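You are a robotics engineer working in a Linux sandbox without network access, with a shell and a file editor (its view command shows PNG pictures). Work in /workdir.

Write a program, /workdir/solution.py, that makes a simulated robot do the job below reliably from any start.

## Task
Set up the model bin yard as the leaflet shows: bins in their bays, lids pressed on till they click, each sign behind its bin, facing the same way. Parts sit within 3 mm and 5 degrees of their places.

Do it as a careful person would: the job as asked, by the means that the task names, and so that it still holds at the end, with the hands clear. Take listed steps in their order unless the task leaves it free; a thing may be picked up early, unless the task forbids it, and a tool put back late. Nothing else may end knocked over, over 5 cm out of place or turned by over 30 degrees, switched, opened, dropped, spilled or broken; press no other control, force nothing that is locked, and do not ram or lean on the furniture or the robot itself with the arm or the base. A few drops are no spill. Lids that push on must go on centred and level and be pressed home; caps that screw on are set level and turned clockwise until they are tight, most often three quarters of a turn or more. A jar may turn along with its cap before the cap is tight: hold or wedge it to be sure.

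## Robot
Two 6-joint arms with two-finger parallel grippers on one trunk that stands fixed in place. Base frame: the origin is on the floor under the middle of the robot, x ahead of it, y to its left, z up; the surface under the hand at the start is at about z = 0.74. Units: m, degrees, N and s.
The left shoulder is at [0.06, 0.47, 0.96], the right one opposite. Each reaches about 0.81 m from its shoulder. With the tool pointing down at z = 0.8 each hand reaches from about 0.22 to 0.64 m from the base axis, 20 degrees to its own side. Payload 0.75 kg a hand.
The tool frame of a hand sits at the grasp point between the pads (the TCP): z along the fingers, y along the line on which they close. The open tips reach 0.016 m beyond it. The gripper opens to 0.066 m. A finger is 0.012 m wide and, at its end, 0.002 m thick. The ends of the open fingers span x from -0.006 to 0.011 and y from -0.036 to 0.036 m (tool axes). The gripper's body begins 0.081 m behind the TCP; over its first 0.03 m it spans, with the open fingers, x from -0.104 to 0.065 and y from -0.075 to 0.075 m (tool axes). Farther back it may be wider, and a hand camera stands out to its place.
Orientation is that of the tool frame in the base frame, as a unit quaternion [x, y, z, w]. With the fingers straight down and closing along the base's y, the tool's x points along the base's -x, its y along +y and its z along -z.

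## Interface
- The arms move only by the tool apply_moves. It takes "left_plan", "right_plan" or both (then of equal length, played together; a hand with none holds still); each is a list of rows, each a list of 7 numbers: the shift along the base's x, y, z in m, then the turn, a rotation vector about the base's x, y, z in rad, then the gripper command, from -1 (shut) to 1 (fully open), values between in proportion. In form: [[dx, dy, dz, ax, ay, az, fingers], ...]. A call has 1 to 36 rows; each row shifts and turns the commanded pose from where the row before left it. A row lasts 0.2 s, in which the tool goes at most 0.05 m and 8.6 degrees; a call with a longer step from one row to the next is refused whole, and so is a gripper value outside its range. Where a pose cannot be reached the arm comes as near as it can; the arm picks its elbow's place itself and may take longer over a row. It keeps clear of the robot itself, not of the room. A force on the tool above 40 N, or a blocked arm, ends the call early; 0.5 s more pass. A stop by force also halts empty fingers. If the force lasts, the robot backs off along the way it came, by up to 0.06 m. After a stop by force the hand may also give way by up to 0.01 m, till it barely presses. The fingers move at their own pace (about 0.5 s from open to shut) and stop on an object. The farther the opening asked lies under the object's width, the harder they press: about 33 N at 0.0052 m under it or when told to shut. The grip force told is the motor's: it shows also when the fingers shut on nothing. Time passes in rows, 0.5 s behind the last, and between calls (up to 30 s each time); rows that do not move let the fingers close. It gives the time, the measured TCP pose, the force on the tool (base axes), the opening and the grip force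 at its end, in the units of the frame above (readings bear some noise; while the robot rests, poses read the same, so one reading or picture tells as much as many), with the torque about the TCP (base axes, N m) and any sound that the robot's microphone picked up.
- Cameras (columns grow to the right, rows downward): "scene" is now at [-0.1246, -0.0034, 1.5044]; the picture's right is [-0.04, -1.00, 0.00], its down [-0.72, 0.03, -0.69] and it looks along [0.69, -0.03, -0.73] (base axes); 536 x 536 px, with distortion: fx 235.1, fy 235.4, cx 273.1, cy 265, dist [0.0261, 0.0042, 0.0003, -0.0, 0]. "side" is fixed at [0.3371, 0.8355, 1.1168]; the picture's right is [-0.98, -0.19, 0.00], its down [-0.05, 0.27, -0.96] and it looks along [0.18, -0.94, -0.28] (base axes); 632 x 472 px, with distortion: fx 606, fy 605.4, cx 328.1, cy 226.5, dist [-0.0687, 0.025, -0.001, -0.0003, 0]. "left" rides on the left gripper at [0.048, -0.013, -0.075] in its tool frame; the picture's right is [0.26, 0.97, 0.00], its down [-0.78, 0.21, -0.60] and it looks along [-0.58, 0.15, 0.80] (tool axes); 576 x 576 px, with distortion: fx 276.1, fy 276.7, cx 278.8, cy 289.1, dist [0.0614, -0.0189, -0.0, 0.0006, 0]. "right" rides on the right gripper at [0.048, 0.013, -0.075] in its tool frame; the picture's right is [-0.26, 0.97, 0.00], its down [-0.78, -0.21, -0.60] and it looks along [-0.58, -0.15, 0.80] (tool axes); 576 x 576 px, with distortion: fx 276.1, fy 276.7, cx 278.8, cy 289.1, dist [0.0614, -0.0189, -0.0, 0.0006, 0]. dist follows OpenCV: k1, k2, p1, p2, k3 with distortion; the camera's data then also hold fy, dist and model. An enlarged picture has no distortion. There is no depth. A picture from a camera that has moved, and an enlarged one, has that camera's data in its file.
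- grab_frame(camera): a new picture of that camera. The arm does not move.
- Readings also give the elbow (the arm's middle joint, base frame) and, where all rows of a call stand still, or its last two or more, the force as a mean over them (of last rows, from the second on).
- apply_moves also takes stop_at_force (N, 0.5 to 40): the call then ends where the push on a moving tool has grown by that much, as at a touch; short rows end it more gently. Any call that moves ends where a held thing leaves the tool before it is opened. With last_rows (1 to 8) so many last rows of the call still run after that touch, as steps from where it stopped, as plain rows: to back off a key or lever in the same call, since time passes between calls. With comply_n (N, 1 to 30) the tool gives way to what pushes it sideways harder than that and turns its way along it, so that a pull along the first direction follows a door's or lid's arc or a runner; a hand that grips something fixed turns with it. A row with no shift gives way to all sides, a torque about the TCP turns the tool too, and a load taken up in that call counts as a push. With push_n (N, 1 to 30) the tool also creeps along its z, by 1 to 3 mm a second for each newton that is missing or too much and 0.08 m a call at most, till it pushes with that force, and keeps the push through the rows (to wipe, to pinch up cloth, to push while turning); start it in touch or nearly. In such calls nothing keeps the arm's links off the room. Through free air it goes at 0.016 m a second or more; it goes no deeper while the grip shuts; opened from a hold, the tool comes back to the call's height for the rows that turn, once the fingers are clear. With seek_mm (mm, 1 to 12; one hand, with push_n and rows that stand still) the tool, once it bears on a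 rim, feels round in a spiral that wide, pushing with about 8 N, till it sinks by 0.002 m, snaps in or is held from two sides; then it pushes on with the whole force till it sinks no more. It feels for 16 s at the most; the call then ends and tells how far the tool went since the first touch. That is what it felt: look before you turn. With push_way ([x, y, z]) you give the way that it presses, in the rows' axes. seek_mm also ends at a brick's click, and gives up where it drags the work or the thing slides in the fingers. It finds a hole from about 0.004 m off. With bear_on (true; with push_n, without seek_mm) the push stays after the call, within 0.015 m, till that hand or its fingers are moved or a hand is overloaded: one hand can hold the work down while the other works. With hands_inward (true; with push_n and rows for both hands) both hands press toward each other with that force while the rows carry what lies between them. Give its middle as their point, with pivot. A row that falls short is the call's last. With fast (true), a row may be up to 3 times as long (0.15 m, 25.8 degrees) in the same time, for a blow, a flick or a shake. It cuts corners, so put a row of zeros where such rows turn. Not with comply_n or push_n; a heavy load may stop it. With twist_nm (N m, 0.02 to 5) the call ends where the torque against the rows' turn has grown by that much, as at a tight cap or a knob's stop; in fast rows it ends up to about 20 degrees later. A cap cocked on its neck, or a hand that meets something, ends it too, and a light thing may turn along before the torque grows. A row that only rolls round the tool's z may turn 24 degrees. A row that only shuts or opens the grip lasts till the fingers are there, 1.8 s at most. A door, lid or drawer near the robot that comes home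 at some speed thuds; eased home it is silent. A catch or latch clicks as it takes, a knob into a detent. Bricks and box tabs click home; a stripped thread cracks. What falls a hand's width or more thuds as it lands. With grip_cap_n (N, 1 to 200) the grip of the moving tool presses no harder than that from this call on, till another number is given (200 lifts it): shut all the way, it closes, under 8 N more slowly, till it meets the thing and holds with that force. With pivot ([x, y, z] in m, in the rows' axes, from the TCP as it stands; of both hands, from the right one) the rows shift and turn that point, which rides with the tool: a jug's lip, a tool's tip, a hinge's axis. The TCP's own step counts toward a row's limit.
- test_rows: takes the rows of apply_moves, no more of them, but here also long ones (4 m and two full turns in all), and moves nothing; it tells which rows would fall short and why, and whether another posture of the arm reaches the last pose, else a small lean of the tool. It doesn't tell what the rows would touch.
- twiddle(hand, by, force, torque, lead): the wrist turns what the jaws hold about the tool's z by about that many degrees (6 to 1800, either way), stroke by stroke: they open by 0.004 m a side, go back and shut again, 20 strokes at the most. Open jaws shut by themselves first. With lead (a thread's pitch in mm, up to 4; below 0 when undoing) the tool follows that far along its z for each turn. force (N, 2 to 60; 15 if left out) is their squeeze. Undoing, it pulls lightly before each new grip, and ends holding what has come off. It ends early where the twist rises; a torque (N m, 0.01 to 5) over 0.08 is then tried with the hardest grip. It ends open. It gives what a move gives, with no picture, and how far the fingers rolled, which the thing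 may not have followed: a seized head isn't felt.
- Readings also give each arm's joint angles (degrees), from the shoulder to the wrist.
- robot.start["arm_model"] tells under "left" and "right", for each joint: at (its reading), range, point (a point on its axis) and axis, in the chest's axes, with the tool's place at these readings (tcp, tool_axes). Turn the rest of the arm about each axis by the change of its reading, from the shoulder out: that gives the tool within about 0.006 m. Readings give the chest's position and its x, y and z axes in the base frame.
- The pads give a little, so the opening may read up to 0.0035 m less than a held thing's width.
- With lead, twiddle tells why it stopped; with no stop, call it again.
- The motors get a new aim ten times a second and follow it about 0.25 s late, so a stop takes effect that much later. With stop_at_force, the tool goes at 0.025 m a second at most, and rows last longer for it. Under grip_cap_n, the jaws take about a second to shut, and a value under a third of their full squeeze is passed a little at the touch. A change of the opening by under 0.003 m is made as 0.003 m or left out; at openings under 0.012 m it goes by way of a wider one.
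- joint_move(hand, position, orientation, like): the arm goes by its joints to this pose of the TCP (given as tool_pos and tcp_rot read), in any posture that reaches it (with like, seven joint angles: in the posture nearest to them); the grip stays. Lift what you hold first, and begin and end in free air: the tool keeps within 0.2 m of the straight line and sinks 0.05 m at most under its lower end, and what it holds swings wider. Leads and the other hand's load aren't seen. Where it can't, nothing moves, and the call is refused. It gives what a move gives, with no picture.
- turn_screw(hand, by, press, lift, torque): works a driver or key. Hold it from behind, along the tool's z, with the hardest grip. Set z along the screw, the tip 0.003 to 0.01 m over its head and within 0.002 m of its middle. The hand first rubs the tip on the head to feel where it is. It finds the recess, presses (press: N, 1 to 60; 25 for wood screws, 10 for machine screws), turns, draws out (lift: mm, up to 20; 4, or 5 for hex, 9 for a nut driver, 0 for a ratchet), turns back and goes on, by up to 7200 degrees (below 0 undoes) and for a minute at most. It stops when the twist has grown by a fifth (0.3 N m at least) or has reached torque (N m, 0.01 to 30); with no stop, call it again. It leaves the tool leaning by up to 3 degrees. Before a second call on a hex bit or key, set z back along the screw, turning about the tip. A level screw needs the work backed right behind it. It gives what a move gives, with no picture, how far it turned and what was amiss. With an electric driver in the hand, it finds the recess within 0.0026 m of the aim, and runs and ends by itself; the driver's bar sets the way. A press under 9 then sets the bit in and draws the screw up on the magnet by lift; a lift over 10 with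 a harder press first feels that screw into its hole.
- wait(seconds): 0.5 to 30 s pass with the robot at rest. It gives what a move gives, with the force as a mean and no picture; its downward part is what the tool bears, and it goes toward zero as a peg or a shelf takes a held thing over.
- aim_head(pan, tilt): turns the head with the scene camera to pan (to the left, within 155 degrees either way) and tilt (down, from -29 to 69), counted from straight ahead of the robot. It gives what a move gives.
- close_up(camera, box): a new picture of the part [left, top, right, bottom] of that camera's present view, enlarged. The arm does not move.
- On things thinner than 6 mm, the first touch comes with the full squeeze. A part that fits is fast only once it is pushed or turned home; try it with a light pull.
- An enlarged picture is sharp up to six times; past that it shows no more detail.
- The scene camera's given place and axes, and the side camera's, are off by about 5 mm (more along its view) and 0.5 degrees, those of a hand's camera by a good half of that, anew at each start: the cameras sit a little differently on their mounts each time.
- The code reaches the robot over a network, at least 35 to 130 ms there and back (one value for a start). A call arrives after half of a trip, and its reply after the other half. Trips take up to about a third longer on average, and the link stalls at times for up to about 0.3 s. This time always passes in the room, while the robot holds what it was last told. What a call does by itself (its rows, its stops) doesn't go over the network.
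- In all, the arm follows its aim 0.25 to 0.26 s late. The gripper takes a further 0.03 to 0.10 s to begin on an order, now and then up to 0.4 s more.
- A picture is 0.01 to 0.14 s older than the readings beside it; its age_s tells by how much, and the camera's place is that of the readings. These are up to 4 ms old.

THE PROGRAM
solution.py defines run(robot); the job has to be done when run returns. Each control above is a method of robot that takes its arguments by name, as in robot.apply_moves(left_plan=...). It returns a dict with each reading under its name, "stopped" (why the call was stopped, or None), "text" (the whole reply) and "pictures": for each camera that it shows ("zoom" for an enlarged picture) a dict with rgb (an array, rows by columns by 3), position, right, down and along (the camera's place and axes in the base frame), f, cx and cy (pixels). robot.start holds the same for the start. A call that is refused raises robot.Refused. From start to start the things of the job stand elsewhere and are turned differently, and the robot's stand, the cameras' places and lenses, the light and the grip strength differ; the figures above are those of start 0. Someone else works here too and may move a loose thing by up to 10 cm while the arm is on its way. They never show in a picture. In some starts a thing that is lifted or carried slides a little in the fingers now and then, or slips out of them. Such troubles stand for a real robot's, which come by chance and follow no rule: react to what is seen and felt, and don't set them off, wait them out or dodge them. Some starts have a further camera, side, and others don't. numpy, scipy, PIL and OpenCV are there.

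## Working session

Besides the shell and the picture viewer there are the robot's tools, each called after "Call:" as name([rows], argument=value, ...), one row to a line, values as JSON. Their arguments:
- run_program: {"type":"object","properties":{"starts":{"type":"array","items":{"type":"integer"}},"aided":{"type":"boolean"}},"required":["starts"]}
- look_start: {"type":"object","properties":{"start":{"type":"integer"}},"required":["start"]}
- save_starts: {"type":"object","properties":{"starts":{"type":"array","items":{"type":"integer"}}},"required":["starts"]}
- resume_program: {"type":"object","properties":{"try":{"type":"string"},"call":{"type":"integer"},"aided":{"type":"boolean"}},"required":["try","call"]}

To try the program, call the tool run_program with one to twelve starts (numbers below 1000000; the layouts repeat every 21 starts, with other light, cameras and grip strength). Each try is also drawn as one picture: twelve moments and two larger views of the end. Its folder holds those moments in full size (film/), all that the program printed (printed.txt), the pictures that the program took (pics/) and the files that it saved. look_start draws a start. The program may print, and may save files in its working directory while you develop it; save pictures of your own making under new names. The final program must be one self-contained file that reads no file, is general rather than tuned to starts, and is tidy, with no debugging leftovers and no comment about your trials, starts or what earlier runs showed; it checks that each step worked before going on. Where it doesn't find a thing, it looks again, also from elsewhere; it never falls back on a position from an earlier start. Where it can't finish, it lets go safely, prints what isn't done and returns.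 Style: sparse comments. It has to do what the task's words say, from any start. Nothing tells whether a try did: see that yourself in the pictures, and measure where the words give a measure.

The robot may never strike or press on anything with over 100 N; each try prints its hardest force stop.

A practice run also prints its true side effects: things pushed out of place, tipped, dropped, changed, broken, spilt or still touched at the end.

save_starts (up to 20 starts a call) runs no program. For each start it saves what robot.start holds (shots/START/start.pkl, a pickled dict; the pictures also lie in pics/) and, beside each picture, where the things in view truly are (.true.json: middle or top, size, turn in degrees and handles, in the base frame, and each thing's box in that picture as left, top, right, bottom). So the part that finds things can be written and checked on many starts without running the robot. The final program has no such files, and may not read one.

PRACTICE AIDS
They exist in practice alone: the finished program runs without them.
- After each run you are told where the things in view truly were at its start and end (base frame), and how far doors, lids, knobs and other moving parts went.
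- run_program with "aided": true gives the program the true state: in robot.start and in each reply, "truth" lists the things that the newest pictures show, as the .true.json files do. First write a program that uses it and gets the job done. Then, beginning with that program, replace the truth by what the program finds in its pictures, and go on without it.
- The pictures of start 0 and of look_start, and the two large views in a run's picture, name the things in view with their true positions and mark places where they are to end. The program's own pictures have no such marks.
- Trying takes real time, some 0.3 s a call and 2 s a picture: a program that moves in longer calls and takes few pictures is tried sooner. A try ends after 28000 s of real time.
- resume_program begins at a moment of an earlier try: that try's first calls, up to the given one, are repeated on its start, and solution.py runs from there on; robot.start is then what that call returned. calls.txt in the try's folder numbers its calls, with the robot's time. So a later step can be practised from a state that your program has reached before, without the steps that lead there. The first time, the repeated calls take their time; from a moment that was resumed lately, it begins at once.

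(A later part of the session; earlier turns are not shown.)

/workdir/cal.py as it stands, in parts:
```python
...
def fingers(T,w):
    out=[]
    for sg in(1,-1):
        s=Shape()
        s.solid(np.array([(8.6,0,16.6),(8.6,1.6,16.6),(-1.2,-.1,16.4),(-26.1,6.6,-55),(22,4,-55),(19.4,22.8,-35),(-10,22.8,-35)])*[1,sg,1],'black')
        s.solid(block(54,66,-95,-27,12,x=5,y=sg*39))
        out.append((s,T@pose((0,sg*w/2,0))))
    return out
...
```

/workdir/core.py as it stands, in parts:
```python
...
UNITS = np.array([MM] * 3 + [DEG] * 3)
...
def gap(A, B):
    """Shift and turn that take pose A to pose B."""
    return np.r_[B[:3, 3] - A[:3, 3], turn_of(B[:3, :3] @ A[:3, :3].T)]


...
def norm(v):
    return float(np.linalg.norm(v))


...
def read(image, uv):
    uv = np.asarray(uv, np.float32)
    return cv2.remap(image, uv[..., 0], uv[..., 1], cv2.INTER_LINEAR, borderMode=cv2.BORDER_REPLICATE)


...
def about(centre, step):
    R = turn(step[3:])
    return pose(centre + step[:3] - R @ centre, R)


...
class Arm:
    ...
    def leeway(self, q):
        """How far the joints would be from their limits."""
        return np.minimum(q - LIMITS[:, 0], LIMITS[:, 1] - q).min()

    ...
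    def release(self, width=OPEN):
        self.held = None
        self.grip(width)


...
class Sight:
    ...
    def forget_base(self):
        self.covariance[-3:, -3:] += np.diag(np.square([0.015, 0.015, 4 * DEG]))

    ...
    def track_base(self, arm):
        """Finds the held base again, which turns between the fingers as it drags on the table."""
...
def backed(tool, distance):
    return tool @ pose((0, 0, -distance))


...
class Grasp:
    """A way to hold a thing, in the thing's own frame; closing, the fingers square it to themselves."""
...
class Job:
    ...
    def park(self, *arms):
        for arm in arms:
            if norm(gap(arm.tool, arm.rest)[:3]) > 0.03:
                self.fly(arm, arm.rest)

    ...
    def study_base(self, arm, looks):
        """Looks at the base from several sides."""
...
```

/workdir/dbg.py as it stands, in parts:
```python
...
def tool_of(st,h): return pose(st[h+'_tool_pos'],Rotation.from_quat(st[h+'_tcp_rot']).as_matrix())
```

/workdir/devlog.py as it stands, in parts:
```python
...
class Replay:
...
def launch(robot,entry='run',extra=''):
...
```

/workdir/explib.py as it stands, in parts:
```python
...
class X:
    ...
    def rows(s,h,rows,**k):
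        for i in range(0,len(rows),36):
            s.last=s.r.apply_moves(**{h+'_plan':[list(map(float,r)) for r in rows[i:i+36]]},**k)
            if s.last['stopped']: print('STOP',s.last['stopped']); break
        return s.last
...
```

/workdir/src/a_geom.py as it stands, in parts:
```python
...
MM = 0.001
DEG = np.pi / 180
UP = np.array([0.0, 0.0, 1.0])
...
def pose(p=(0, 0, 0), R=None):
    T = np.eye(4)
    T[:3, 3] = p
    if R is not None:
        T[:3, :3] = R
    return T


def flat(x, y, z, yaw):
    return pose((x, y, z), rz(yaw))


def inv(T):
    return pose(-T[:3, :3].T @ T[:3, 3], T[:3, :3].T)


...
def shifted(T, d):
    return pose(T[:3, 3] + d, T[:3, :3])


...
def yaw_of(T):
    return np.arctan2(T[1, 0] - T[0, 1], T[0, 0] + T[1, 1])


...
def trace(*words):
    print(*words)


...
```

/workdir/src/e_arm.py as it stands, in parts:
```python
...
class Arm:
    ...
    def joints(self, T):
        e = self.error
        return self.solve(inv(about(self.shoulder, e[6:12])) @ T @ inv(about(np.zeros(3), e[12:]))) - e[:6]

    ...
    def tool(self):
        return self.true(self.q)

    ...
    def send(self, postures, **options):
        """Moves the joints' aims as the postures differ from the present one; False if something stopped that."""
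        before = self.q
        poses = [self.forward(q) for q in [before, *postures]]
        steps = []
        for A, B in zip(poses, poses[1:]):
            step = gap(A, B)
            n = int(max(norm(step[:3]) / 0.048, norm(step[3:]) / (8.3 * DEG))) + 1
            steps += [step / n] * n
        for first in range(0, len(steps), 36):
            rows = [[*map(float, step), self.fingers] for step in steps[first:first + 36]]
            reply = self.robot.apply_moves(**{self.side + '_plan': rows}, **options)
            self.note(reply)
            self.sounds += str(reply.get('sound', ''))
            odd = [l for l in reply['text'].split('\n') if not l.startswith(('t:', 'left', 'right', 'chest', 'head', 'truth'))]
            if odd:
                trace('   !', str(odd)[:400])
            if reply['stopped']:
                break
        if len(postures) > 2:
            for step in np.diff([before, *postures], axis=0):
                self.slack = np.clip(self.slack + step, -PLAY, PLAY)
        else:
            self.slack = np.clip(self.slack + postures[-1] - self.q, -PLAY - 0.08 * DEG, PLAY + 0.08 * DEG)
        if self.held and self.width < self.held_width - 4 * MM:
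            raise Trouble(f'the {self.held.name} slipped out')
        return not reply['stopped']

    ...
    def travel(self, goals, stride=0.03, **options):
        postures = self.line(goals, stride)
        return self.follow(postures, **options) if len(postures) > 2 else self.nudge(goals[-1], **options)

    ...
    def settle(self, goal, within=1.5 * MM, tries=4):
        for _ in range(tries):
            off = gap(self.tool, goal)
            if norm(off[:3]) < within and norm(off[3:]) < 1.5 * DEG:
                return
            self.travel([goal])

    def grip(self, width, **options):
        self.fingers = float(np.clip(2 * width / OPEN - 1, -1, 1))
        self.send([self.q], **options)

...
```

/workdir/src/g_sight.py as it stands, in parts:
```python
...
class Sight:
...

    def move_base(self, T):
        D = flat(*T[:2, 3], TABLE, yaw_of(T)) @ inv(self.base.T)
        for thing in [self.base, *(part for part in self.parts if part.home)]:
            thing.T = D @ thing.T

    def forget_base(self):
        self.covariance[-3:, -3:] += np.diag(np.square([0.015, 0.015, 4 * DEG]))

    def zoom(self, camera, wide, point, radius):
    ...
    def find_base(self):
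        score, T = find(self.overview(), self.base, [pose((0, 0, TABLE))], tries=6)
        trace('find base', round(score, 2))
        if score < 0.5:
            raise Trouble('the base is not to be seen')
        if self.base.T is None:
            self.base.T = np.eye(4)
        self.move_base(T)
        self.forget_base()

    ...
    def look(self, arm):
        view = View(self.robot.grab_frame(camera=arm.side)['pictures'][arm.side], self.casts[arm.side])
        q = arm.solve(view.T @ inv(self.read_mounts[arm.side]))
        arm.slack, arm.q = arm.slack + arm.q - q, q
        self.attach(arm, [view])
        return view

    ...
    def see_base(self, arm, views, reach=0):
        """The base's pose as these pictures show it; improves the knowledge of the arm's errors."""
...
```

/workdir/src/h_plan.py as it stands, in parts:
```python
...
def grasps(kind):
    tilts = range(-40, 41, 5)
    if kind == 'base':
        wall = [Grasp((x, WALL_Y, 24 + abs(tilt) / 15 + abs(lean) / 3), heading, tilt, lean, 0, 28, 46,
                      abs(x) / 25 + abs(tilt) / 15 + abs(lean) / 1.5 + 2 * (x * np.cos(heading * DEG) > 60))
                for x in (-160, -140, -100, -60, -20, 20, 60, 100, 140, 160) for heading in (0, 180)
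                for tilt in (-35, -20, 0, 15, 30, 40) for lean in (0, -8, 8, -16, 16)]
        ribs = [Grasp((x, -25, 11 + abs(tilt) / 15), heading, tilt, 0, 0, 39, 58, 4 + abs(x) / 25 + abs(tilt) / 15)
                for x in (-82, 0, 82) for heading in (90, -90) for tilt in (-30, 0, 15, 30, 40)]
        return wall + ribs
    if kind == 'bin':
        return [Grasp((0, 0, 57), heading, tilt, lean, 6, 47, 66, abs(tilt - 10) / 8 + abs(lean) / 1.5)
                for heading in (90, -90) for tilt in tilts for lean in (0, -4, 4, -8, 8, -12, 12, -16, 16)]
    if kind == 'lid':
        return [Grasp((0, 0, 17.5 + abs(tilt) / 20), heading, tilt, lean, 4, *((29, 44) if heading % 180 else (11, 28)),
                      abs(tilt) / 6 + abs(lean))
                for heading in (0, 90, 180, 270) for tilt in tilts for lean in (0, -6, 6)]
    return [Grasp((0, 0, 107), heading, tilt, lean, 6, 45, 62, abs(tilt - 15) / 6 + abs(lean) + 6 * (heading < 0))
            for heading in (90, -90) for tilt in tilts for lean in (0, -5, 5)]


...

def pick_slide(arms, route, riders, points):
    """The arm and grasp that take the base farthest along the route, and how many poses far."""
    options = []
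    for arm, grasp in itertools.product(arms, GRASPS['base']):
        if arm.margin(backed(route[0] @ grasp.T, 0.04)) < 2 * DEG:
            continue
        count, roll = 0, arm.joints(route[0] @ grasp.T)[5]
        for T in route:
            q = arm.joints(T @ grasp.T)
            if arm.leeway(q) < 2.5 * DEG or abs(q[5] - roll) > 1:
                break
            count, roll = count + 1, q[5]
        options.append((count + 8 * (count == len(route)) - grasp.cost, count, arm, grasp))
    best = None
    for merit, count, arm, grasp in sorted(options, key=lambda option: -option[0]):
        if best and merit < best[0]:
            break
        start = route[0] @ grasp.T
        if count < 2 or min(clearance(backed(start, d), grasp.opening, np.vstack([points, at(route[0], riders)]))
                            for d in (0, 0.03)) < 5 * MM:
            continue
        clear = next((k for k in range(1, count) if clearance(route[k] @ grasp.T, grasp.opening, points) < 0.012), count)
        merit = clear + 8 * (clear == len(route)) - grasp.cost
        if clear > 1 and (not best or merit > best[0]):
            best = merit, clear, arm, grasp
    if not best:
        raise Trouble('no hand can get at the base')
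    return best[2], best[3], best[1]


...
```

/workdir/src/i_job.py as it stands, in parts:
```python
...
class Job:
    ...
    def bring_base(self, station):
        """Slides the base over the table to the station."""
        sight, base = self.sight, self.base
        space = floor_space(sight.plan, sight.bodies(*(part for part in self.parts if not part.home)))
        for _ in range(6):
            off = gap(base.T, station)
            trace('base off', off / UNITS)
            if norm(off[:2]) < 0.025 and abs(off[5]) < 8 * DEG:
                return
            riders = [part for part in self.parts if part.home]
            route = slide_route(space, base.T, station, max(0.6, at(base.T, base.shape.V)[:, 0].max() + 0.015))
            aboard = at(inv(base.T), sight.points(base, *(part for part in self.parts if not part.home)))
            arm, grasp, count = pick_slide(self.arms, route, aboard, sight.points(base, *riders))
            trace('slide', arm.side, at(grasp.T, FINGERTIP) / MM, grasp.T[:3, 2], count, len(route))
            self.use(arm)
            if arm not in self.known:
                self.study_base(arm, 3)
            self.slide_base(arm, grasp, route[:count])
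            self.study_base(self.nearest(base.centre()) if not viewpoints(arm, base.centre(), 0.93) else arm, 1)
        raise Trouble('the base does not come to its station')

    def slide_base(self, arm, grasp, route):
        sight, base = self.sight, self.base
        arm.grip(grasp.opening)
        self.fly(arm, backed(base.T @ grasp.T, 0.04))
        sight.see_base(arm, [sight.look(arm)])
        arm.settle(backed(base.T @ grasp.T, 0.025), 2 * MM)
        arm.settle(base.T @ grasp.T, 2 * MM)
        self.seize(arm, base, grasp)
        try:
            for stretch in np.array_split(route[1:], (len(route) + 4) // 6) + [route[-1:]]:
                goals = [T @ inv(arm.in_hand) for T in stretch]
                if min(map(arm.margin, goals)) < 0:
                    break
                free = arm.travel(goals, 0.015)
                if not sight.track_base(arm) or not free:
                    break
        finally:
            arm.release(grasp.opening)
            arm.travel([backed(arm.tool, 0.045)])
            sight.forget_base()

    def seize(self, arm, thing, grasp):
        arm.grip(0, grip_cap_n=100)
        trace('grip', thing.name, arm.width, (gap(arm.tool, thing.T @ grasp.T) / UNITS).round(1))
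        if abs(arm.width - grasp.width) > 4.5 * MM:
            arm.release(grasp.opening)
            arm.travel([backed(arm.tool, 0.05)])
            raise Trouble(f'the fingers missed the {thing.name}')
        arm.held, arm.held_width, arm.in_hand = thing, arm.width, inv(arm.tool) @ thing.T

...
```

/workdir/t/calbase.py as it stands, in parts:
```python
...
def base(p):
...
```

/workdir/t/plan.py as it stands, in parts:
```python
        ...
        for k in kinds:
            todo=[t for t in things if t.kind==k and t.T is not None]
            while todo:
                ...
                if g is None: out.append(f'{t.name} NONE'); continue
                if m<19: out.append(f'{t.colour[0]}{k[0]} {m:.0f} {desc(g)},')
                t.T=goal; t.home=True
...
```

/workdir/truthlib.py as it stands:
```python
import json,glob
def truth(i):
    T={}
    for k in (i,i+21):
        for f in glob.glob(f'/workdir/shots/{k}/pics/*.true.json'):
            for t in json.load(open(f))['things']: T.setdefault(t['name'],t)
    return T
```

```bash
cd /workdir && grep -v survey runs/013_start4/trace.txt | tail -n +9 | cut -c1-190
```

```text
[12 20s] base off [-241.172  190.818    0.      -0.      -0.    -147.012]
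[12 20s] slide right [-20.  58.  26.] [ 0.5    0.    -0.866] 12 36
[15 37s]   base right 0.97 424 [ 0.3 -0.4  0.5  0.   0.  -0.1]
[15 37s]     -> err[ 8.6 -1.2  0. ] yaw -0.1 tilt 0.0/0 [ 0.1  0.   0.  -0.8 -2.3 -3.3]
[23 43s] grip base 0.0276 [ 0.2  0.3  2.2  0.  -0.2 -0.1]
[25 45s]   track 0.89 0 err[ 8.7 -1.3 -0. ] yaw 0.1 tilt 0.0/0 0.0287 [ -4.  -12.8   2.4] [ 0.8  4.4 -3.3  2.   1.5  4.5]
[29 50s]   base right 0.99 457 [-1.8  2.4 -0.1 -0.  -0.  -0.3]
[29 50s]     -> err[ 8.6 -1.1 -0. ] yaw -0.2 tilt 0.0/0 [ 0.1  0.  -0.  -0.8 -2.3 -3.3]
[29 50s] base off [-190.603  181.055    0.      -0.      -0.    -129.816]
[29 50s] slide left [-20.     58.     29.333] [ 0.    -0.276 -0.961] 33 33
[32 61s]   base left 0.95 538 [-5.8  2.8 -3.3  2.9 -1.1 -0.3]
[32 61s]     -> err[ 7.   0.2 -0. ] yaw 0.0 tilt 0.0/0 [ 1.1 -0.2 -0.2 -2.5 -0.9  0.8]
[34 64s]   base left 0.95 544 [ 0.2 -0.8  0.2  0.   0.2 -0.1]
[34 64s]     -> err[ 7.5 -0.2 -0. ] yaw -0.1 tilt 0.0/0 [ 1.1 -0.1 -0.2 -2.5 -1.   0.9]
[36 70s]   base left 0.97 673 [ 0.5 -0.3  0.3  0.1 -0.1 -0. ]
[36 70s]     -> err[ 7.8 -0.6 -0. ] yaw -0.1 tilt 0.0/0 [ 1.1 -0.1 -0.3 -2.6 -1.   0.9]
[39 74s]   base left 0.95 618 [ 0.1  0.8  0.5 -0.  -0.2  0.1]
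[39 74s]     -> err[ 7.6 -0.4 -0. ] yaw -0.0 tilt 0.0/0 [ 1.1 -0.1 -0.5 -2.6 -0.9  0.9]
[46 80s] grip base 0.0311 [ 0.2  0.4  0.8 -0.  -0.1  0.2]
[48 82s]   track 0.98 0 err[ 7.3 -1.2 -1. ] yaw -0.1 tilt 0.0/1 0.0308 [ 11.4 -12.3  -4.4] [ 1.8  1.8  0.1  0.9 -1.3  1.5]
[50 85s]   track 0.91 12 err[ 7.5 -1.5 -3. ] yaw 0.4 tilt 0.0/3 0.0357 [-15.2   6.4   8.7] [20.2  5.9 -2.6  1.1 -2.1 19.7]
[54 89s]   base left 0.96 601 [-0.5  3.  -0.3 -0.   0.  -0.4]
[54 89s]     -> err[ 7.4 -0.3 -0. ] yaw -0.1 tilt 0.0/0 [ 1.1 -0.  -0.6 -2.6 -0.8  0.9]
[54 89s] base off [-143.366  135.269    0.      -0.      -0.     -99.924]
[54 89s] slide left [-20.  58.  24.] [ 0.  0. -1.] 26 26
[57 94s]   base left 0.98 485 [ 0.3  0.1  0.1  0.   0.  -0. ]
[57 94s]     -> err[ 7.6 -0.3 -0. ] yaw -0.1 tilt 0.0/0 [ 1.1  0.  -0.6 -2.5 -0.8  0.8]
[61 99s] grip base 0.0276 [-0.8  0.2  1.1  0.2  0.2 -0. ]
[63 100s]   track 1.0 0 err[ 7.4 -0.7 -0. ] yaw -0.1 tilt 0.0/0 0.0297 [ -0.6  -1.4 -10. ] [ 7.8  2.5 -0.4  0.8 -0.6  7.9]
[65 103s]   track 0.99 12 err[ 7.9 -0.3 -0. ] yaw -0.1 tilt 0.0/0 0.0378 [-13.6   8.8   1.3] [16.4 -0.2 -0.8  1.  -1.6 18.8]
[66 105s]    ! ['stops so far: 1', 'stopped in row 4 (left hand): the arm was blocked; the commanded pose is now the measured one']
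[67 105s]   track 0.98 0 err[ 7.8 -0.3 -0. ] yaw -0.2 tilt 0.0/0 0.0364 [10.8 -9.8  2. ] [-3.6  0.4  0.4 -0.   0.1 -2.7]
[68 106s]    ! ['stops so far: 1']
[69 107s]    ! ['stops so far: 1']
[70 109s]    ! ['stops so far: 1']
[71 109s]   base left 0.91 720 [ 0.4  0.1  0.1  0.   0.  -0. ]
[71 109s]     -> err[ 8.1 -0.1 -0. ] yaw -0.2 tilt 0.0/0 [ 1.1 -0.  -0.6 -2.5 -0.8  0.8]
[71 109s] base off [-139.134  119.145    0.       0.       0.     -72.786]
[71 109s] slide left [-20.  58.  24.] [ 0.  0. -1.] 21 21
[72 111s]    ! ['stops so far: 1']
[73 113s]    ! ['stops so far: 1']
[74 113s]   base left 0.99 501 [-0.1 -0.2 -0.2  0.   0.  -0. ]
[74 113s]     -> err[ 8.  -0.2 -0. ] yaw -0.2 tilt 0.1/0 [ 1.1 -0.1 -0.6 -2.6 -0.9  0.9]
[75 114s]    ! ['stops so far: 1']
[76 115s]    ! ['stops so far: 1']
[77 116s]    ! ['stops so far: 1']
[77 116s] grip base 0.0276 [ 0.5 -0.4 -0.3  0.3  0.2  0.1]
[78 118s]    ! ['stops so far: 1']
[79 118s]   track 0.99 6 err[ 7.4 -0.  -0. ] yaw 0.3 tilt 0.3/0 0.0304 [-10.8   6.8   3.9] [11.7 -0.6  0.6 -0.1 -1.1 10.4]
[80 120s]    ! ['stops so far: 2', 'stopped in row 8 (left hand): the arm was blocked; the commanded pose is now the measured one']
[81 120s]   track 0.99 6 err[ 7.6 -0.6 -0. ] yaw 0.2 tilt 1.1/0 0.0357 [-3.   1.8 -1.4] [ 8.9 -0.5 -0.3  0.7 -0.3 12.1]
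[82 121s]    ! ['stops so far: 2']
[83 122s]    ! ['stops so far: 2']
[84 124s]    ! ['stops so far: 2']
[85 124s]   base left 0.96 698 [-0.4  0.3  0.1  0.   0.  -0. ]
[85 124s]     -> err[ 7.2 -0.3 -0. ] yaw 0.2 tilt 1.6/0 [ 1.1 -0.1 -0.5 -2.6 -0.9  0.9]
[85 124s] base off [-138.16   118.337    0.       0.       0.     -66.173]
[85 124s] slide left [-20.  58.  24.] [ 0.  0. -1.] 19 19
[86 126s]    ! ['stops so far: 2']
[87 128s]    ! ['stops so far: 2']
[88 128s]   base left 0.99 490 [ 0.3 -0.2  0.1  0.   0.  -0.1]
[88 128s]     -> err[ 7.4 -0.6 -0. ] yaw 0.1 tilt 2.2/0 [ 1.1 -0.  -0.6 -2.5 -0.9  0.8]
[89 129s]    ! ['stops so far: 2']
[90 130s]    ! ['stops so far: 2']
[91 131s]    ! ['stops so far: 2']
[92 132s]    ! ['stops so far: 2']
[93 133s]    ! ['stops so far: 2']
[93 133s] grip base 0.0276 [-0.8  0.2  0.   0.   0.2 -0. ]
[94 135s]    ! ['stops so far: 2']
[95 135s]   track 0.9 12 err[ 7.5  0.4 -0.9] yaw -1.1 tilt 17.4/0 0.0322 [ 10.7 -12.4  -2.2] [15.8 -2.9 -0.5  0.7 -0.4 15.1]
[96 137s]    ! ['stops so far: 3', 'stopped in row 6 (left hand): the arm was blocked; the commanded pose is now the measured one']
[97 137s]   track 0.86 0 err[ 8.1  3.2 -3.4] yaw -2.9 tilt 34.0/0 0.0347 [-0.2 -0.8 -0.6] [ 5.5  1.3 -1.   0.9 -0.5  2.8]
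[98 138s]    ! ['stops so far: 3']
[99 139s]    ! ['stops so far: 3']
[100 141s]    ! ['stops so far: 3']
[101 141s]   base left 0.48 111 [-2.2  7.9  0.1 -0.   0.  -2.2]
[102 145s]    ! ['stops so far: 3']
[103 145s]   base left 0.62 56 [-6.3  5.1  0.1 -0.   0.  -1.6]
[104 151s]    ! ['stops so far: 3']
[105 151s]   base left 0.49 75 [-0.3 -7.3  0.2  0.  -0.  -3.3]
[106 155s]    ! ['stops so far: 3']
[107 155s]   base left 0.56 80 [ 9.1  5.  -0.1  0.   0.  -2.1]
[108 157s]    ! ['stops so far: 3']
[109 157s]   base left 0.55 60 [16.2 -4.2  0.3 -0.1 -0.  -2.3]
[110 162s]    ! ['stops so far: 3']
[111 162s]   base left 0.41 51 [ 2.2  3.9 -0.1 -0.   0.  -0.8]
[111 162s] cpu 28
```

```bash
cd /workdir && ./py - <<'EOF'
from dbg import *
import devlog
for run,ids in(('013',(25-1,47,49,62,64,66,78,80,94,96)),('012',(22,45))):
  rp=devlog.Replay(run)
  for i in ids:
    n,k,r=rp.calls[i]; h='left' if 'left_plan' in k else 'right'; rows=np.array(k[h+'_plan'])
    A=tool_of(rp.calls[i-1][2] if h+'_tool_pos' in rp.calls[i-1][2] else rp.calls[i-2][2],h); B=tool_of(r,h)
    print(i,len(rows),(rows[:,:6].sum(0)/UNITS).round(1),(gap(A,B)/UNITS).round(1),r[h+'_ft_torque'],r[h+'_grip_force'],r[h+'_gripper_width'])
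EOF
```

```text
24 7 [-52.4  36.6 -12.3  -2.1  -0.7 -22.6] [-38.9  23.    0.   -3.2  -3.1 -22.1] [0.53, 0.03, 0.63] 33.3 0.0287
47 7 [-33.5  34.5   8.5  -0.    0.6 -20.7] [-29.3  36.2  -0.2  -1.    2.3 -15.9] [0.49, 0.36, 0.57] 32.9 0.0308
49 11 [ 25.5  40.4 -11.1   0.9   2.9 -35.8] [ 10.9  29.3   1.5  -0.7   3.7 -35.2] [0.6, 0.1, 0.98] 33.1 0.0357
62 5 [  0.2  17.6  10.1  -0.6   0.2 -19.9] [ -4.2  17.1  -0.3  -0.7   1.4 -14.5] [0.23, -0.26, 0.67] 33.1 0.0297
64 10 [ 24.6   2.8  -9.5   1.2   2.9 -38.2] [ 24.1   2.5  -0.2  -0.5   3.3 -33.5] [0.24, -0.41, 1.43] 32.6 0.0378
66 12 [  7.    7.5  10.7   0.2   1.3 -48.3] [ 7.8 -0.3 -0.2  0.1  0.  -2.8] [0.21, 0.09, 0.42] 29.0 0.0364
78 6 [ -0.4  -3.7   0.3   0.3   0.7 -17.9] [ -2.2   1.6  -0.3   0.2   1.7 -10.8] [0.29, -0.02, 1.08] 33.1 0.0304
80 12 [  5.5   9.6  10.4   0.6   1.  -42.5] [ 11.8  -3.9  -0.8  -0.4   1.1 -18.2] [-0.09, -0.26, 0.45] 32.7 0.0357
94 6 [  7.5  -0.8  14.4  -0.4  -0.2 -25.7] [  2.7   0.8  -0.2  -0.4   1.4 -18.1] [0.15, 0.45, 1.18] 32.9 0.0322
96 12 [-45.3  34.6 -10.7   1.5   4.1 -53.2] [  2.3   3.5  -0.2  -0.7   1.  -11.8] [0.07, -0.13, 0.36] 32.8 0.0347
22 15 [-59.8 105.6   0.4  -1.8  -2.4 -58.9] [-67.6 111.1   0.4  -5.1  -4.2 -54.1] [0.51, 0.06, 1.2] 33.2 0.0308
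45 27 [ -74.   100.9   -1.4    0.5    6.6 -106. ] [ -67.4  104.9    1.2   -2.2    8.1 -100.9] [0.12, -0.11, 0.55] 33.5 0.0353
```

```bash
cd /workdir && python3 - <<'EOF'
s=open('src/g_sight.py').read()
a=s.index("    def move_base(self"); b=s.index("    def forget_base")
s=s[:a]+'''    def move_base(self, T):
        T = flat(*T[:2, 3], TABLE, yaw_of(T))
        for part in self.parts:
            if part.home:
                part.T = T @ inv(self.base.T) @ part.T
        self.base.T = T

'''+s[b:]
s=s.replace('''        if self.base.T is None:
            self.base.T = np.eye(4)
''','')
open('src/g_sight.py','w').write(s)
s=open('src/e_arm.py').read()
s=s.replace("'head', 'truth'))","'head', 'truth', 'stops so'))")
open('src/e_arm.py','w').write(s)
s=open('src/a_geom.py').read()
s=s.replace("return pose(-T[:3, :3].T @ T[:3, 3], T[:3, :3].T)","return np.linalg.inv(T)")
open('src/a_geom.py','w').write(s)
EOF
cat > solution.py <<'EOF'
import sys; sys.path.insert(0,'/workdir')
import devlog
def run(robot):
    devlog.launch(robot,'test','''
def test(robot):
    j=Job(robot); s=j.sight; base=j.base; arm=j.arms[0]
    j.park(*j.arms); s.find_base(); j.study_base(arm,2)
    def tr(tag):
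        r=robot.grab_frame(camera='scene'); t=PROXY.truth['bin yard base']; l=PROXY.calls[-2][2]
        trace('T',tag,t['centre'],t['yaw'],t['tilt'],t['foot_top_z'],'tool',(arm.tool[:3,3]*1e3).round(),round(np.degrees(np.arctan2(-arm.tool[0,1],arm.tool[1,1]))),arm.width,arm.force,l.get('left_ft_torque'))
    for g,sg in((Grasp((0,WALL_Y,23),0,0,0,0,28,46,0),-1),(Grasp((0,1,11),-90,0,0,0,28,46,0),1)):
        arm.grip(g.opening); j.fly(arm,backed(base.T@g.T,.04)); s.see_base(arm,[s.look(arm)])
        arm.settle(backed(base.T@g.T,.025),2*MM); arm.settle(base.T@g.T,1*MM); arm.grip(0,grip_cap_n=100); tr('grip')
        T0=arm.tool
        for k in range(4):
            arm.send([arm.joints(shifted(arm.tool,UP*.008))]); tr('lift')
            if arm.tool[2,3]>T0[2,3]+.007: break
        for k in range(2):
            A=arm.tool; c=base.T[:3,3]
            arm.travel([about(c,np.r_[-.03*(sg<0),0,0,0,0,sg*12*DEG])@A,about(c,np.r_[-.06*(sg<0),0,0,0,0,sg*25*DEG])@A],.015); tr('turn')
            base.T=shifted(base.T,[-.06*(sg<0),0,0])
        arm.travel([shifted(arm.tool,UP*(T0[2,3]-arm.tool[2,3]))]); tr('down')
        arm.grip(g.opening); arm.travel([backed(arm.tool,.05)])
        j.park(arm); s.find_base(); j.study_base(arm,1)
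''')
EOF
```

```text
(no output)
```

Call:
run_program(starts=[2], aided=true)

```text
start 2: the program ran to its end; ended at 79 s after 76 calls; force stops 0; side effects: none; picture: runs/014_start2/film.png
truly, at the start (base frame, m): bin yard base middle [0.499, 0.061, 0.76], turned -32.0 degrees; blue model bin middle [0.613, 0.43, 0.786], turned -69.0 degrees; apple core sign middle [0.688, -0.193, 0.815], turned -90.0 degrees; yellow model bin middle [0.51, 0.419, 0.786], turned 124.0 degrees; cracked cup sign middle [0.628, -0.293, 0.815], turned -90.0 degrees; red model bin middle [0.633, 0.325, 0.786], turned 18.0 degrees; light bulb sign middle [0.628, -0.193, 0.815], turned -90.0 degrees; green model bin middle [0.531, 0.296, 0.786], turned -87.0 degrees; bottle sign middle [0.688, -0.293, 0.815], turned -90.0 degrees; blue bin lid middle [0.484, -0.292, 0.76], turned -90.0 degrees; yellow bin lid middle [0.571, -0.292, 0.76], turned -90.0 degrees; red bin lid middle [0.485, -0.192, 0.76], turned -90.0 degrees; green bin lid middle [0.572, -0.192, 0.76], turned -90.0 degrees; lid and sign board middle [0.583, -0.242, 0.755], turned -90.0 degrees; model bin board middle [0.568, 0.362, 0.744], turned -77.0 degrees
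truly, at the end (base frame, m): bin yard base middle [0.387, 0.054, 0.76], turned -16.0 degrees; blue model bin middle [0.613, 0.43, 0.786], turned -69.0 degrees; apple core sign middle [0.688, -0.193, 0.815], turned -90.0 degrees; yellow model bin middle [0.51, 0.419, 0.786], turned 124.0 degrees; cracked cup sign middle [0.628, -0.293, 0.815], turned -90.0 degrees; red model bin middle [0.633, 0.325, 0.786], turned 18.0 degrees; light bulb sign middle [0.628, -0.193, 0.815], turned -90.0 degrees; green model bin middle [0.531, 0.296, 0.786], turned -87.0 degrees; bottle sign middle [0.688, -0.293, 0.815], turned -90.0 degrees; blue bin lid middle [0.484, -0.292, 0.76], turned -90.0 degrees; yellow bin lid middle [0.571, -0.292, 0.76], turned -90.0 degrees; red bin lid middle [0.485, -0.192, 0.76], turned -90.0 degrees; green bin lid middle [0.572, -0.192, 0.76], turned -90.0 degrees; model bin board middle [0.568, 0.362, 0.744], turned -77.0 degrees
```

```bash
cd /workdir && grep -E ' T |!' runs/014_start2/trace.txt | cut -c1-190
```

```text
[19 27s] T grip [0.499, 0.06, 0.76] -32.0 0 [0.74, 0.78] tool [534. 112. 778.] -31 0.0278 [-4.2  3.8  6.7] [0.18, 0.09, -0.02]
[21 28s] T lift [0.499, 0.06, 0.76] -32.0 0 [0.74, 0.78] tool [534. 112. 778.] -31 0.0278 [ 6.7 -6.   0.1] [-0.22, -0.47, 0.0]
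[23 28s] T lift [0.496, 0.063, 0.76] -31.0 0 [0.74, 0.78] tool [530. 114. 779.] -31 0.0278 [-16.   11.3  -6.5] [-0.17, -0.46, 0.11]
[25 29s] T lift [0.494, 0.064, 0.76] -31.0 0 [0.74, 0.781] tool [528. 116. 779.] -31 0.0278 [-11.2   9.1  -9.6] [-0.12, -0.49, 0.16]
[27 30s] T lift [0.493, 0.066, 0.761] -31.0 1 [0.74, 0.783] tool [527. 117. 781.] -31 0.0278 [  5.   -4.5 -11.4] [0.09, -0.35, 0.08]
[29 32s] T turn [0.456, 0.071, 0.76] -43.0 0 [0.74, 0.78] tool [498. 115. 779.] -50 0.0298 [ 20.9 -13.8 -12.1] [0.25, -0.18, 0.72]
[31 34s] T turn [0.402, 0.058, 0.76] -65.0 0 [0.74, 0.78] tool [457.  85. 779.] -76 0.031 [ 18.4 -16.  -13.7] [0.16, -0.08, 0.52]
[33 35s] T down [0.399, 0.057, 0.76] -66.0 0 [0.74, 0.78] tool [453.  82. 780.] -77 0.0307 [11.4 -8.  -8.5] [0.17, 0.21, 0.51]
[53 58s] T grip [0.397, 0.059, 0.76] -67.0 0 [0.74, 0.78] tool [398.  62. 766.] -156 0.0283 [-2.9  3.1  0.5] [-0.07, 0.13, 0.01]
[55 59s] T lift [0.397, 0.059, 0.76] -67.0 0 [0.74, 0.78] tool [397.  62. 766.] -156 0.0283 [-2.   1.6 -7.9] [-0.47, -0.3, 0.05]
[57 60s] T lift [0.395, 0.062, 0.76] -67.0 0 [0.74, 0.78] tool [395.  65. 767.] -156 0.0283 [ -1.6   0.6 -11.4] [-0.58, -0.3, -0.02]
[59 61s] T lift [0.393, 0.064, 0.761] -67.0 0 [0.74, 0.782] tool [394.  67. 768.] -156 0.0283 [  1.3  -1.5 -14.3] [-0.66, -0.33, -0.05]
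[61 62s] T lift [0.392, 0.066, 0.762] -67.0 1 [0.74, 0.783] tool [392.  69. 769.] -156 0.0283 [  5.1  -5.7 -18.5] [-0.64, -0.27, 0.02]
[63 64s] T turn [0.385, 0.062, 0.765] -42.0 2 [0.739, 0.79] tool [386.  63. 772.] -131 0.0283 [ -5.8   5.4 -10. ] [-0.2, 0.08, -0.02]
[65 66s] T turn [0.388, 0.057, 0.769] -16.0 4 [0.739, 0.798] tool [390.  58. 776.] -106 0.0283 [-9.5 12.3 -9.2] [-0.45, -0.11, -0.03]
[67 67s] T down [0.388, 0.055, 0.763] -16.0 2 [0.74, 0.786] tool [390.  56. 770.] -105 0.0283 [-5.4  4.3 -3. ] [0.22, -0.04, 0.1]
```

```bash
cd /workdir && python3 - <<'EOF'
s=open('src/h_plan.py').read()
a=s.index("    if kind == 'base':"); b=s.index("    if kind == 'bin':")
s=s[:a]+'''    if kind == 'base':
        wall = [Grasp((x, WALL_Y, 23 + abs(tilt) / 15 + abs(lean) / 3), heading, tilt, lean, 0, 28, 46,
                      3 + abs(x) / 30 + abs(tilt) / 15 + abs(lean) / 1.5 + 2 * (x * np.cos(heading * DEG) > 60))
                for x in (-160, -140, -100, -60, -20, 20, 60, 100, 140, 160) for heading in (0, 180)
                for tilt in (-35, -20, 0, 15, 30, 40) for lean in (0, -8, 8, -16, 16)]
        ribs = [Grasp((x, -25 + tilt * heading / 450, 11 + abs(tilt) / 15), heading, tilt, 0, 0, 39, 58,
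                      abs(x) / 30 + abs(tilt) / 15)
                for x in (-82, 0, 82) for heading in (90, -90) for tilt in (-30, -15, 0, 15, 30, 40)]
        return wall + ribs
'''+s[b:]
s=s.replace('''def pick_slide(''','''def skids(grasp, route):
    """How far the far side of the base may stray by each pose of the route, as it turns between the fingers."""
    lever = -at(grasp.T, FINGERTIP) * [1, 1, 0]
    way = lever / norm(lever)
    far = way / np.abs(way[:2] / [0.168, 0.072]).max()
    total = [0.0]
    for A, B in zip(route, route[1:]):
        step = at(inv(A) @ B, far) - far
        aside = abs(np.cross(way, step)[2]) + 0.5 * max(0, way @ step)
        total.append(total[-1] + max(0, aside - norm(step) * 0.062 / norm(lever)))
    return np.array(total)


def pick_slide(''')
s=s.replace('''        for T in route:
            q = arm.joints(T @ grasp.T)
            if arm.leeway(q) < 2.5 * DEG or abs(q[5] - roll) > 1:''','''        for T, skid in zip(route, skids(grasp, route)):
            q = arm.joints(T @ grasp.T)
            if arm.leeway(q) < 2.5 * DEG or abs(q[5] - roll) > 1 or skid > 0.02:''')
open('src/h_plan.py','w').write(s)
s=open('src/i_job.py').read()
a=s.index("        try:\n            for stretch in"); b=s.index("    def seize")
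s=s[:a]+'''        height, lift = arm.tool[2, 3], 0
        try:
            # with part of its weight taken off the table, the base follows the hand
            while arm.tool[2, 3] < height + 1.5 * MM and lift < 0.025:
                arm.send([arm.joints(shifted(arm.tool, UP * 0.009))])
                lift += 0.009
            for stretch in np.array_split(route[1:], (len(route) + 3) // 5) + [route[-1:]]:
                goals = [shifted(T, UP * (height + 2 * MM - T[2, 3])) for T in stretch @ inv(arm.in_hand)]
                lag = gap(base.T @ grasp.T, arm.tool)[5]
                if min(map(arm.margin, goals)) < 0 or abs(lag) > 18 * DEG:
                    break
                free = arm.travel(goals, 0.015)
                if not sight.track_base(arm) or not free:
                    break
            arm.send([arm.joints(shifted(arm.tool, -UP * 0.7 * lift))])
        finally:
            arm.release(grasp.opening)
            arm.travel([backed(arm.tool, 0.045)])
            sight.forget_base()

'''+s[b:]
s=s.replace("        for _ in range(6):\n            off = gap(base.T, station)","        for _ in range(9):\n            off = gap(base.T, station)")
open('src/i_job.py','w').write(s)
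EOF
cat > solution.py <<'EOF'
import sys; sys.path.insert(0,'/workdir')
import devlog
def run(robot):
    devlog.launch(robot)
EOF
sed -i 's/if m<19: out/if m<13: out/' t/plan.py
(./py t/plan.py 20 3 9 4 0 2 > /tmp/a.txt & sleep 1; ./py t/plan.py 10 19 1 8 14 17 > /tmp/b.txt; wait); cat /tmp/a.txt /tmp/b.txt | cut -c1-230
```

```text
20 19s [39 24mm STUCK ] [31 33mm r [160.  58.] h180 t30 l0 n31; ]
3 18s [45 26mm r [60. 58.] h180 t30 l-16 n7; r [20. 58.] h180 t30 l-8 n39; ] [31 33mm r [160.  58.] h180 t30 l0 n31; ]
9 18s [37 24mm r [100.  58.] h180 t15 l-16 n4; r [20. 58.] h180 t30 l-16 n34; ] [31 33mm r [160.  58.] h180 t30 l0 n31; ]
4 18s [35 22mm r [-60.  58.] h-0 t30 l0 n14; l [-20.  58.] h-0 t0 l0 n22; ] [31 33mm r [160.  58.] h180 t30 l0 n31; ]
0 17s [31 33mm l [-20.  58.] h-0 t15 l0 n27; l [20. 58.] h-0 t0 l0 n5; ] [31 33mm r [160.  58.] h180 t30 l0 n31; ]
2 17s [18 33mm l [-20.  58.] h-0 t0 l0 n18; ] [31 33mm r [160.  58.] h180 t30 l0 n31; ]
10 19s [47 25mm r [60. 58.] h-0 t-20 l16 n4; r [20. 58.] h180 t40 l-16 n29; l [20. 58.] h-0 t15 l0 n16; ] [31 33mm r [160.  58.] h180 t30 l0 n31; ]
no model bin board
no lid and sign board
19 18s [26 33mm r [60. 58.] h180 t30 l-16 n26; ] [31 33mm r [160.  58.] h180 t30 l0 n30; l [-160.   58.] h-0 t30 l0 n2; ]
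1 18s [40 33mm r [20. 58.] h-0 t-20 l16 n39; l [-20.  58.] h-0 t0 l0 n2; ] rb 13 h-90 t15 l16, [31 33mm r [160.  58.] h180 t30 l0 n31; ]
no lid and sign board
8 18s [35 33mm r [-20.  58.] h-0 t0 l16 n21; r [20. 58.] h-0 t-35 l0 n15; ] rb 7 h-90 t35 l12, [31 33mm r [160.  58.] h180 t30 l0 n31; ]
14 18s [46 33mm r [-20.  58.] h180 t30 l0 n39; l [-20.  58.] h-0 t0 l0 n8; ] rb 12 h-90 t25 l-12, [31 33mm r [160.  58.] h180 t30 l0 n31; ]
17 19s [26 33mm l [-20.  58.] h-0 t15 l-8 n22; l [-20.  58.] h-0 t0 l0 n5; ] [31 33mm r [160.  58.] h180 t30 l0 n31; ]
```

```bash
cd /workdir && sed -i 's/grasp.opening, points) < 0.012), count)/grasp.opening, points) < 0.009), count)/' src/h_plan.py && sed -i "s/todo=\[t for t in things if t.kind==k and t.T is not None\]/todo=[t for t in things if t.kind==k and t.T is not None and k=='bin']/; s/^    print(i,/    print(i,/" t/plan.py && (./py t/plan.py 20 3 9 4 0 2 5 6 7 11 > /tmp/a.txt & sleep 1; ./py t/plan.py 10 19 1 8 14 17 12 13 15 16 18 > /tmp/b.txt; wait); cat /tmp/a.txt /tmp/b.txt | grep -v ^no | sed 's/\[31 33mm.*//' | cut -c1-230
```

```text
20 7s [39 24mm l [-82. -17.] h90 t40 l0 n13; l [-82. -25.] h90 t0 l0 n27; ] 
3 6s [45 26mm r [  0. -19.] h90 t30 l0 n38; l [  0. -25.] h90 t0 l0 n8; ] 
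9 6s [37 24mm r [  0. -19.] h90 t30 l0 n30; l [  0. -25.] h90 t0 l0 n8; ] 
4 7s [35 22mm r [-82. -28.] h90 t-15 l0 n12; l [-20.  58.] h-0 t0 l0 n24; ] 
0 6s 
2 5s [18 33mm l [-20.  58.] h-0 t0 l0 n18; ] 
5 5s [22 21mm l [-20.  58.] h-0 t30 l8 n22; ] 
6 8s [33 33mm l [  0. -19.] h90 t30 l0 n33; ] 
7 6s [41 33mm r [20. 58.] h180 t30 l0 n38; l [  0. -25.] h90 t0 l0 n4; ] 
11 6s [22 33mm l [-20.  58.] h-0 t15 l0 n22; ] 
10 6s [47 25mm r [ 82. -22.] h90 t15 l0 n4; r [  0. -22.] h-90 t-15 l0 n37; l [  0. -25.] h90 t0 l0 n8; ] 
19 7s [26 33mm l [-82. -17.] h90 t40 l0 n26; ] 
1 6s [40 33mm r [  0. -22.] h90 t15 l0 n32; l [  0. -25.] h90 t0 l0 n9; ] rb 13 h-90 t15 l16, 
8 7s [35 33mm r [  0. -22.] h90 t15 l0 n27; l [  0. -25.] h90 t0 l0 n9; ] rb 7 h-90 t35 l12, 
14 6s [46 33mm r [-20.  58.] h180 t30 l0 n39; l [  0. -25.] h90 t0 l0 n8; ] rb 12 h-90 t25 l-12, 
17 5s [26 33mm l [-82. -33.] h-90 t40 l0 n26; ] 
12 4s [32 33mm l [  0. -19.] h90 t30 l0 n32; ] 
13 5s [24 33mm l [-20.  58.] h-0 t15 l16 n23; l [  0. -25.] h90 t0 l0 n2; ] 
15 6s [32 28mm l [  0. -17.] h90 t40 l0 n32; ] 
16 6s [23 33mm l [  0. -22.] h90 t15 l0 n23; ] 
18 6s [26 33mm l [  0. -19.] h90 t30 l0 n26; ] 
```

Call:
run_program(starts=[4], aided=true)

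```text
start 4: the program crashed; ended at 97 s after 58 calls; force stops 1, the hardest at 40 N; side effects: none; picture: runs/015_start4/film.png
truly, at the start (base frame, m): bin yard base middle [0.558, -0.04, 0.76], turned 57.0 degrees; blue model bin middle [0.638, 0.36, 0.786], turned -75.0 degrees; apple core sign middle [0.69, -0.302, 0.815], turned -90.0 degrees; yellow model bin middle [0.526, 0.342, 0.786], turned -163.0 degrees; cracked cup sign middle [0.63, -0.402, 0.815], turned -90.0 degrees; red model bin middle [0.647, 0.254, 0.786], turned 12.0 degrees; light bulb sign middle [0.63, -0.302, 0.815], turned -90.0 degrees; green model bin middle [0.542, 0.236, 0.786], turned -93.0 degrees; bottle sign middle [0.69, -0.402, 0.815], turned -90.0 degrees; blue bin lid middle [0.486, -0.402, 0.76], turned -90.0 degrees; yellow bin lid middle [0.573, -0.402, 0.76], turned -90.0 degrees; red bin lid middle [0.486, -0.302, 0.76], turned -90.0 degrees; green bin lid middle [0.573, -0.302, 0.76], turned -90.0 degrees; model bin board middle [0.586, 0.298, 0.744], turned -83.0 degrees
truly, at the end (base frame, m): bin yard base middle [0.434, 0.042, 0.76], turned -1.0 degrees; blue model bin middle [0.638, 0.36, 0.786], turned -75.0 degrees; apple core sign middle [0.69, -0.302, 0.815], turned -90.0 degrees; yellow model bin middle [0.526, 0.342, 0.786], turned -163.0 degrees; cracked cup sign middle [0.63, -0.402, 0.815], turned -90.0 degrees; red model bin middle [0.647, 0.254, 0.786], turned 12.0 degrees; light bulb sign middle [0.63, -0.302, 0.815], turned -90.0 degrees; green model bin middle [0.542, 0.236, 0.786], turned -93.0 degrees; bottle sign middle [0.69, -0.402, 0.815], turned -90.0 degrees; blue bin lid middle [0.486, -0.402, 0.76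], turned -90.0 degrees; yellow bin lid middle [0.573, -0.402, 0.76], turned -90.0 degrees; red bin lid middle [0.486, -0.302, 0.76], turned -90.0 degrees; green bin lid middle [0.573, -0.302, 0.76], turned -90.0 degrees; model bin board middle [0.586, 0.298, 0.744], turned -83.0 degrees; bin yard leaflet middle [0.841, -0.054, 0.873], turned -91.0 degrees; lid and sign board middle [0.585, -0.352, 0.755], turned -90.0 degrees
Traceback (most recent call last):
  File "solution.py", line 4, in run
    devlog.launch(robot)
    ~~~~~~~~~~~~~^^^^^^^
  File "/workdir/devlog.py", line 55, in launch
    try: ns[entry](p)
         ~~~~~~~~~^^^
  File "core_used.py", line 1433, in run
    Job(robot).work()
    ~~~~~~~~~~~~~~~^^
  File "core_used.py", line 1421, in work
    self.bring_base(STATIONS[arm.side])
    ~~~~~~~~~~~~~~~^^^^^^^^^^^^^^^^^^^^
  File "core_used.py", line 1308, in bring_base
    self.slide_base(arm, grasp, route[:count])
    ~~~~~~~~~~~~~~~^^^^^^^^^^^^^^^^^^^^^^^^^^^
  File "core_used.py", line 1331, in slide_base
    free = arm.travel(goals, 0.015)
  File "core_used.py", line 711, in travel
    return self.follow(postures, **options) if len(postures) > 2 else self.nudge(goals[-1], **options)
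           ~~~~~~~~~~~^^^^^^^^^^^^^^^^^^^^^
  File "core_used.py", line 707, in follow
    return self.send(aims, **options)
           ~~~~~~~~~^^^^^^^^^^^^^^^^^
  File "core_used.py", line 673, in send
    raise Trouble(f'the {self.held.name} slipped out')
core.Trouble: the base slipped out
```

```bash
cd /workdir && grep -v survey runs/015_start4/trace.txt | tail -n +9 | grep -v -- '  ->' | cut -c1-230; ./py - <<'EOF'
from dbg import *
import devlog
rp=devlog.Replay('015')
last={}
for i,(n,k,r) in enumerate(rp.calls):
    if n=='apply_moves' and i>46:
        h='left' if 'left_plan' in k else 'right'; rows=np.array(k[h+'_plan'])
        print(i,len(rows),(rows[:,:6].sum(0)/UNITS).round(1),(gap(tool_of(last,h),tool_of(r,h))/UNITS).round(1),r[h+'_ft_force'],r[h+'_gripper_width'],r[h+'_tool_pos'])
    if 'left_tool_pos' in r: last=r
EOF
```

```text
[12 20s] base off [-241.926  190.713    0.      -0.      -0.    -147.063]
[12 20s] slide right [-82. -28.  12.] [ 0.    -0.259 -0.966] 12 36
[15 35s]   base right 0.98 404 [-1.6 -1.2  0.5 -0.   0.  -0. ]
[21 41s] grip base 0.0395 [ 0.1 -0.7  1.3  0.2 -0.3  0. ]
[26 45s]   track 0.97 0 err[ 9.3 -2.2 -1. ] yaw -0.3 tilt 0.0/1 0.0395 [ 17.4  17.  -13.5] [ 1.2 -0.5 -1.3  0.8  0.1 -0.2]
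[28 47s]   track 0.98 0 err[10.1 -3.2 -7. ] yaw -0.6 tilt 0.0/5 0.0395 [-11.  -14.3  -4.3] [-0.  -0.4 -7.3  1.3  0.2  0.3]
[30 49s]   track 0.97 0 err[10.1 -1.3 -1. ] yaw 0.1 tilt 0.0/0 0.0395 [-11.8 -15.1  -3.7] [-0.8  2.8  9.4  0.4 -0.6  1.2]
[32 51s]    ! ['stopped in row 1 (right hand): the force on the tool passed its limit at 40 N (the readings are from after the stop); the commanded pose is now the measured one']
[35 57s]   base right 0.95 512 [-0.5  0.6  0.   0.   0.  -0.1]
[35 57s] base off [-143.872  137.991    0.      -0.      -0.    -105.97 ]
[35 57s] slide left [  0. -31.  13.] [ 0.    -0.5   -0.866] 26 26
[38 67s]   base left 0.97 690 [-7.6  3.  -3.   2.9 -1.  -0.3]
[40 71s]   base left 0.97 456 [-0.7 -0.8  0.2  0.   0.1 -0.1]
[42 78s]   base left 1.0 682 [ 0.3 -0.2 -0.  -0.  -0.1 -0. ]
[45 84s]   base left 0.95 489 [ 1.   0.5  0.2  0.1 -0.2  0.1]
[50 88s] grip base 0.0395 [-0.8  1.6 -0.7  0.1  0.3  0.1]
[55 93s]   track 0.84 24 err[ 6.4 -0.2 -1. ] yaw 0.2 tilt 0.0/1 0.0406 [-9.3  8.8 -4.6] [-2.3  1.  -4.7  0.4 -3.   6.2]
[56 95s]    ! ['stopped in row 3 (left hand): the held thing left the tool; the commanded pose is now the measured one']
[58 97s] cpu 18
47 1 [ 3.   2.2  0.1  0.3 -0.1  0. ] [ 1.9 -0.3  0.4  0.4 -0.2 -0.3] [-9.4, 7.4, 1.9] 0.0581 [0.46, -0.0027, 0.7852]
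48 1 [  2.5 -14.7 -21.1  -0.3  -0.4  -0.1] [  2.1 -11.6 -21.6  -0.   -0.3  -0.1] [-7.4, 7.3, 3.2] 0.0581 [0.4621, -0.0143, 0.7636]
49 1 [ 1.8  1.6 -0.3 -0.   0.5  0.5] [ 1.3 -0.5 -0.3 -0.   0.2  0.2] [-8.1, 8.4, 2.5] 0.0581 [0.4634, -0.0148, 0.7633]
50 1 [0. 0. 0. 0. 0. 0.] [ 1.1  0.1  0.2 -0.  -0.1  0.1] [-2.9, 4.5, 3.9] 0.0395 [0.4645, -0.0147, 0.7635]
51 1 [ 0.1  0.   9.   0.  -0.   0. ] [-0.2  0.   0.1  0.2  0.  -0.1] [-4.3, 1.4, -4.9] 0.0395 [0.4643, -0.0147, 0.7636]
52 1 [ 0.1  0.   9.   0.  -0.   0. ] [-1.1  1.3  0.2  0.5  0.3 -0.1] [2.6, -5.9, -11.0] 0.0395 [0.4632, -0.0134, 0.7638]
53 1 [ 0.1  0.   9.   0.  -0.   0. ] [-1.9  2.2  0.1  0.9  0.6 -0.6] [5.4, -7.0, -11.0] 0.0395 [0.4613, -0.0112, 0.7639]
54 9 [-33.5  23.  -10.4  -0.8   1.4 -26.5] [-29.2  26.7   3.9  -2.2   3.6 -22.4] [-9.3, 8.8, -4.6] 0.0406 [0.4321, 0.0155, 0.7678]
56 10 [-12.6   1.8  -3.3   1.2   1.2 -34.3] [ -0.6  -8.1   9.8  -1.4  -1.2 -14.3] [1.3, -0.9, 1.3] 0.0 [0.4315, 0.0074, 0.7776]
57 1 [0. 0. 0. 0. 0. 0.] [ 0.2 -0.2 -0.1  0.   0.1  0.3] [-1.8, 1.1, -0.7] 0.0577 [0.4317, 0.0072, 0.7775]
58 2 [11.8 23.7 49.1 -0.4 -0.5  0.5] [10.9 23.2 41.2 -0.3  0.2  0.6] [10.0, -8.4, -4.0] 0.0577 [0.4426, 0.0304, 0.8187]
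```

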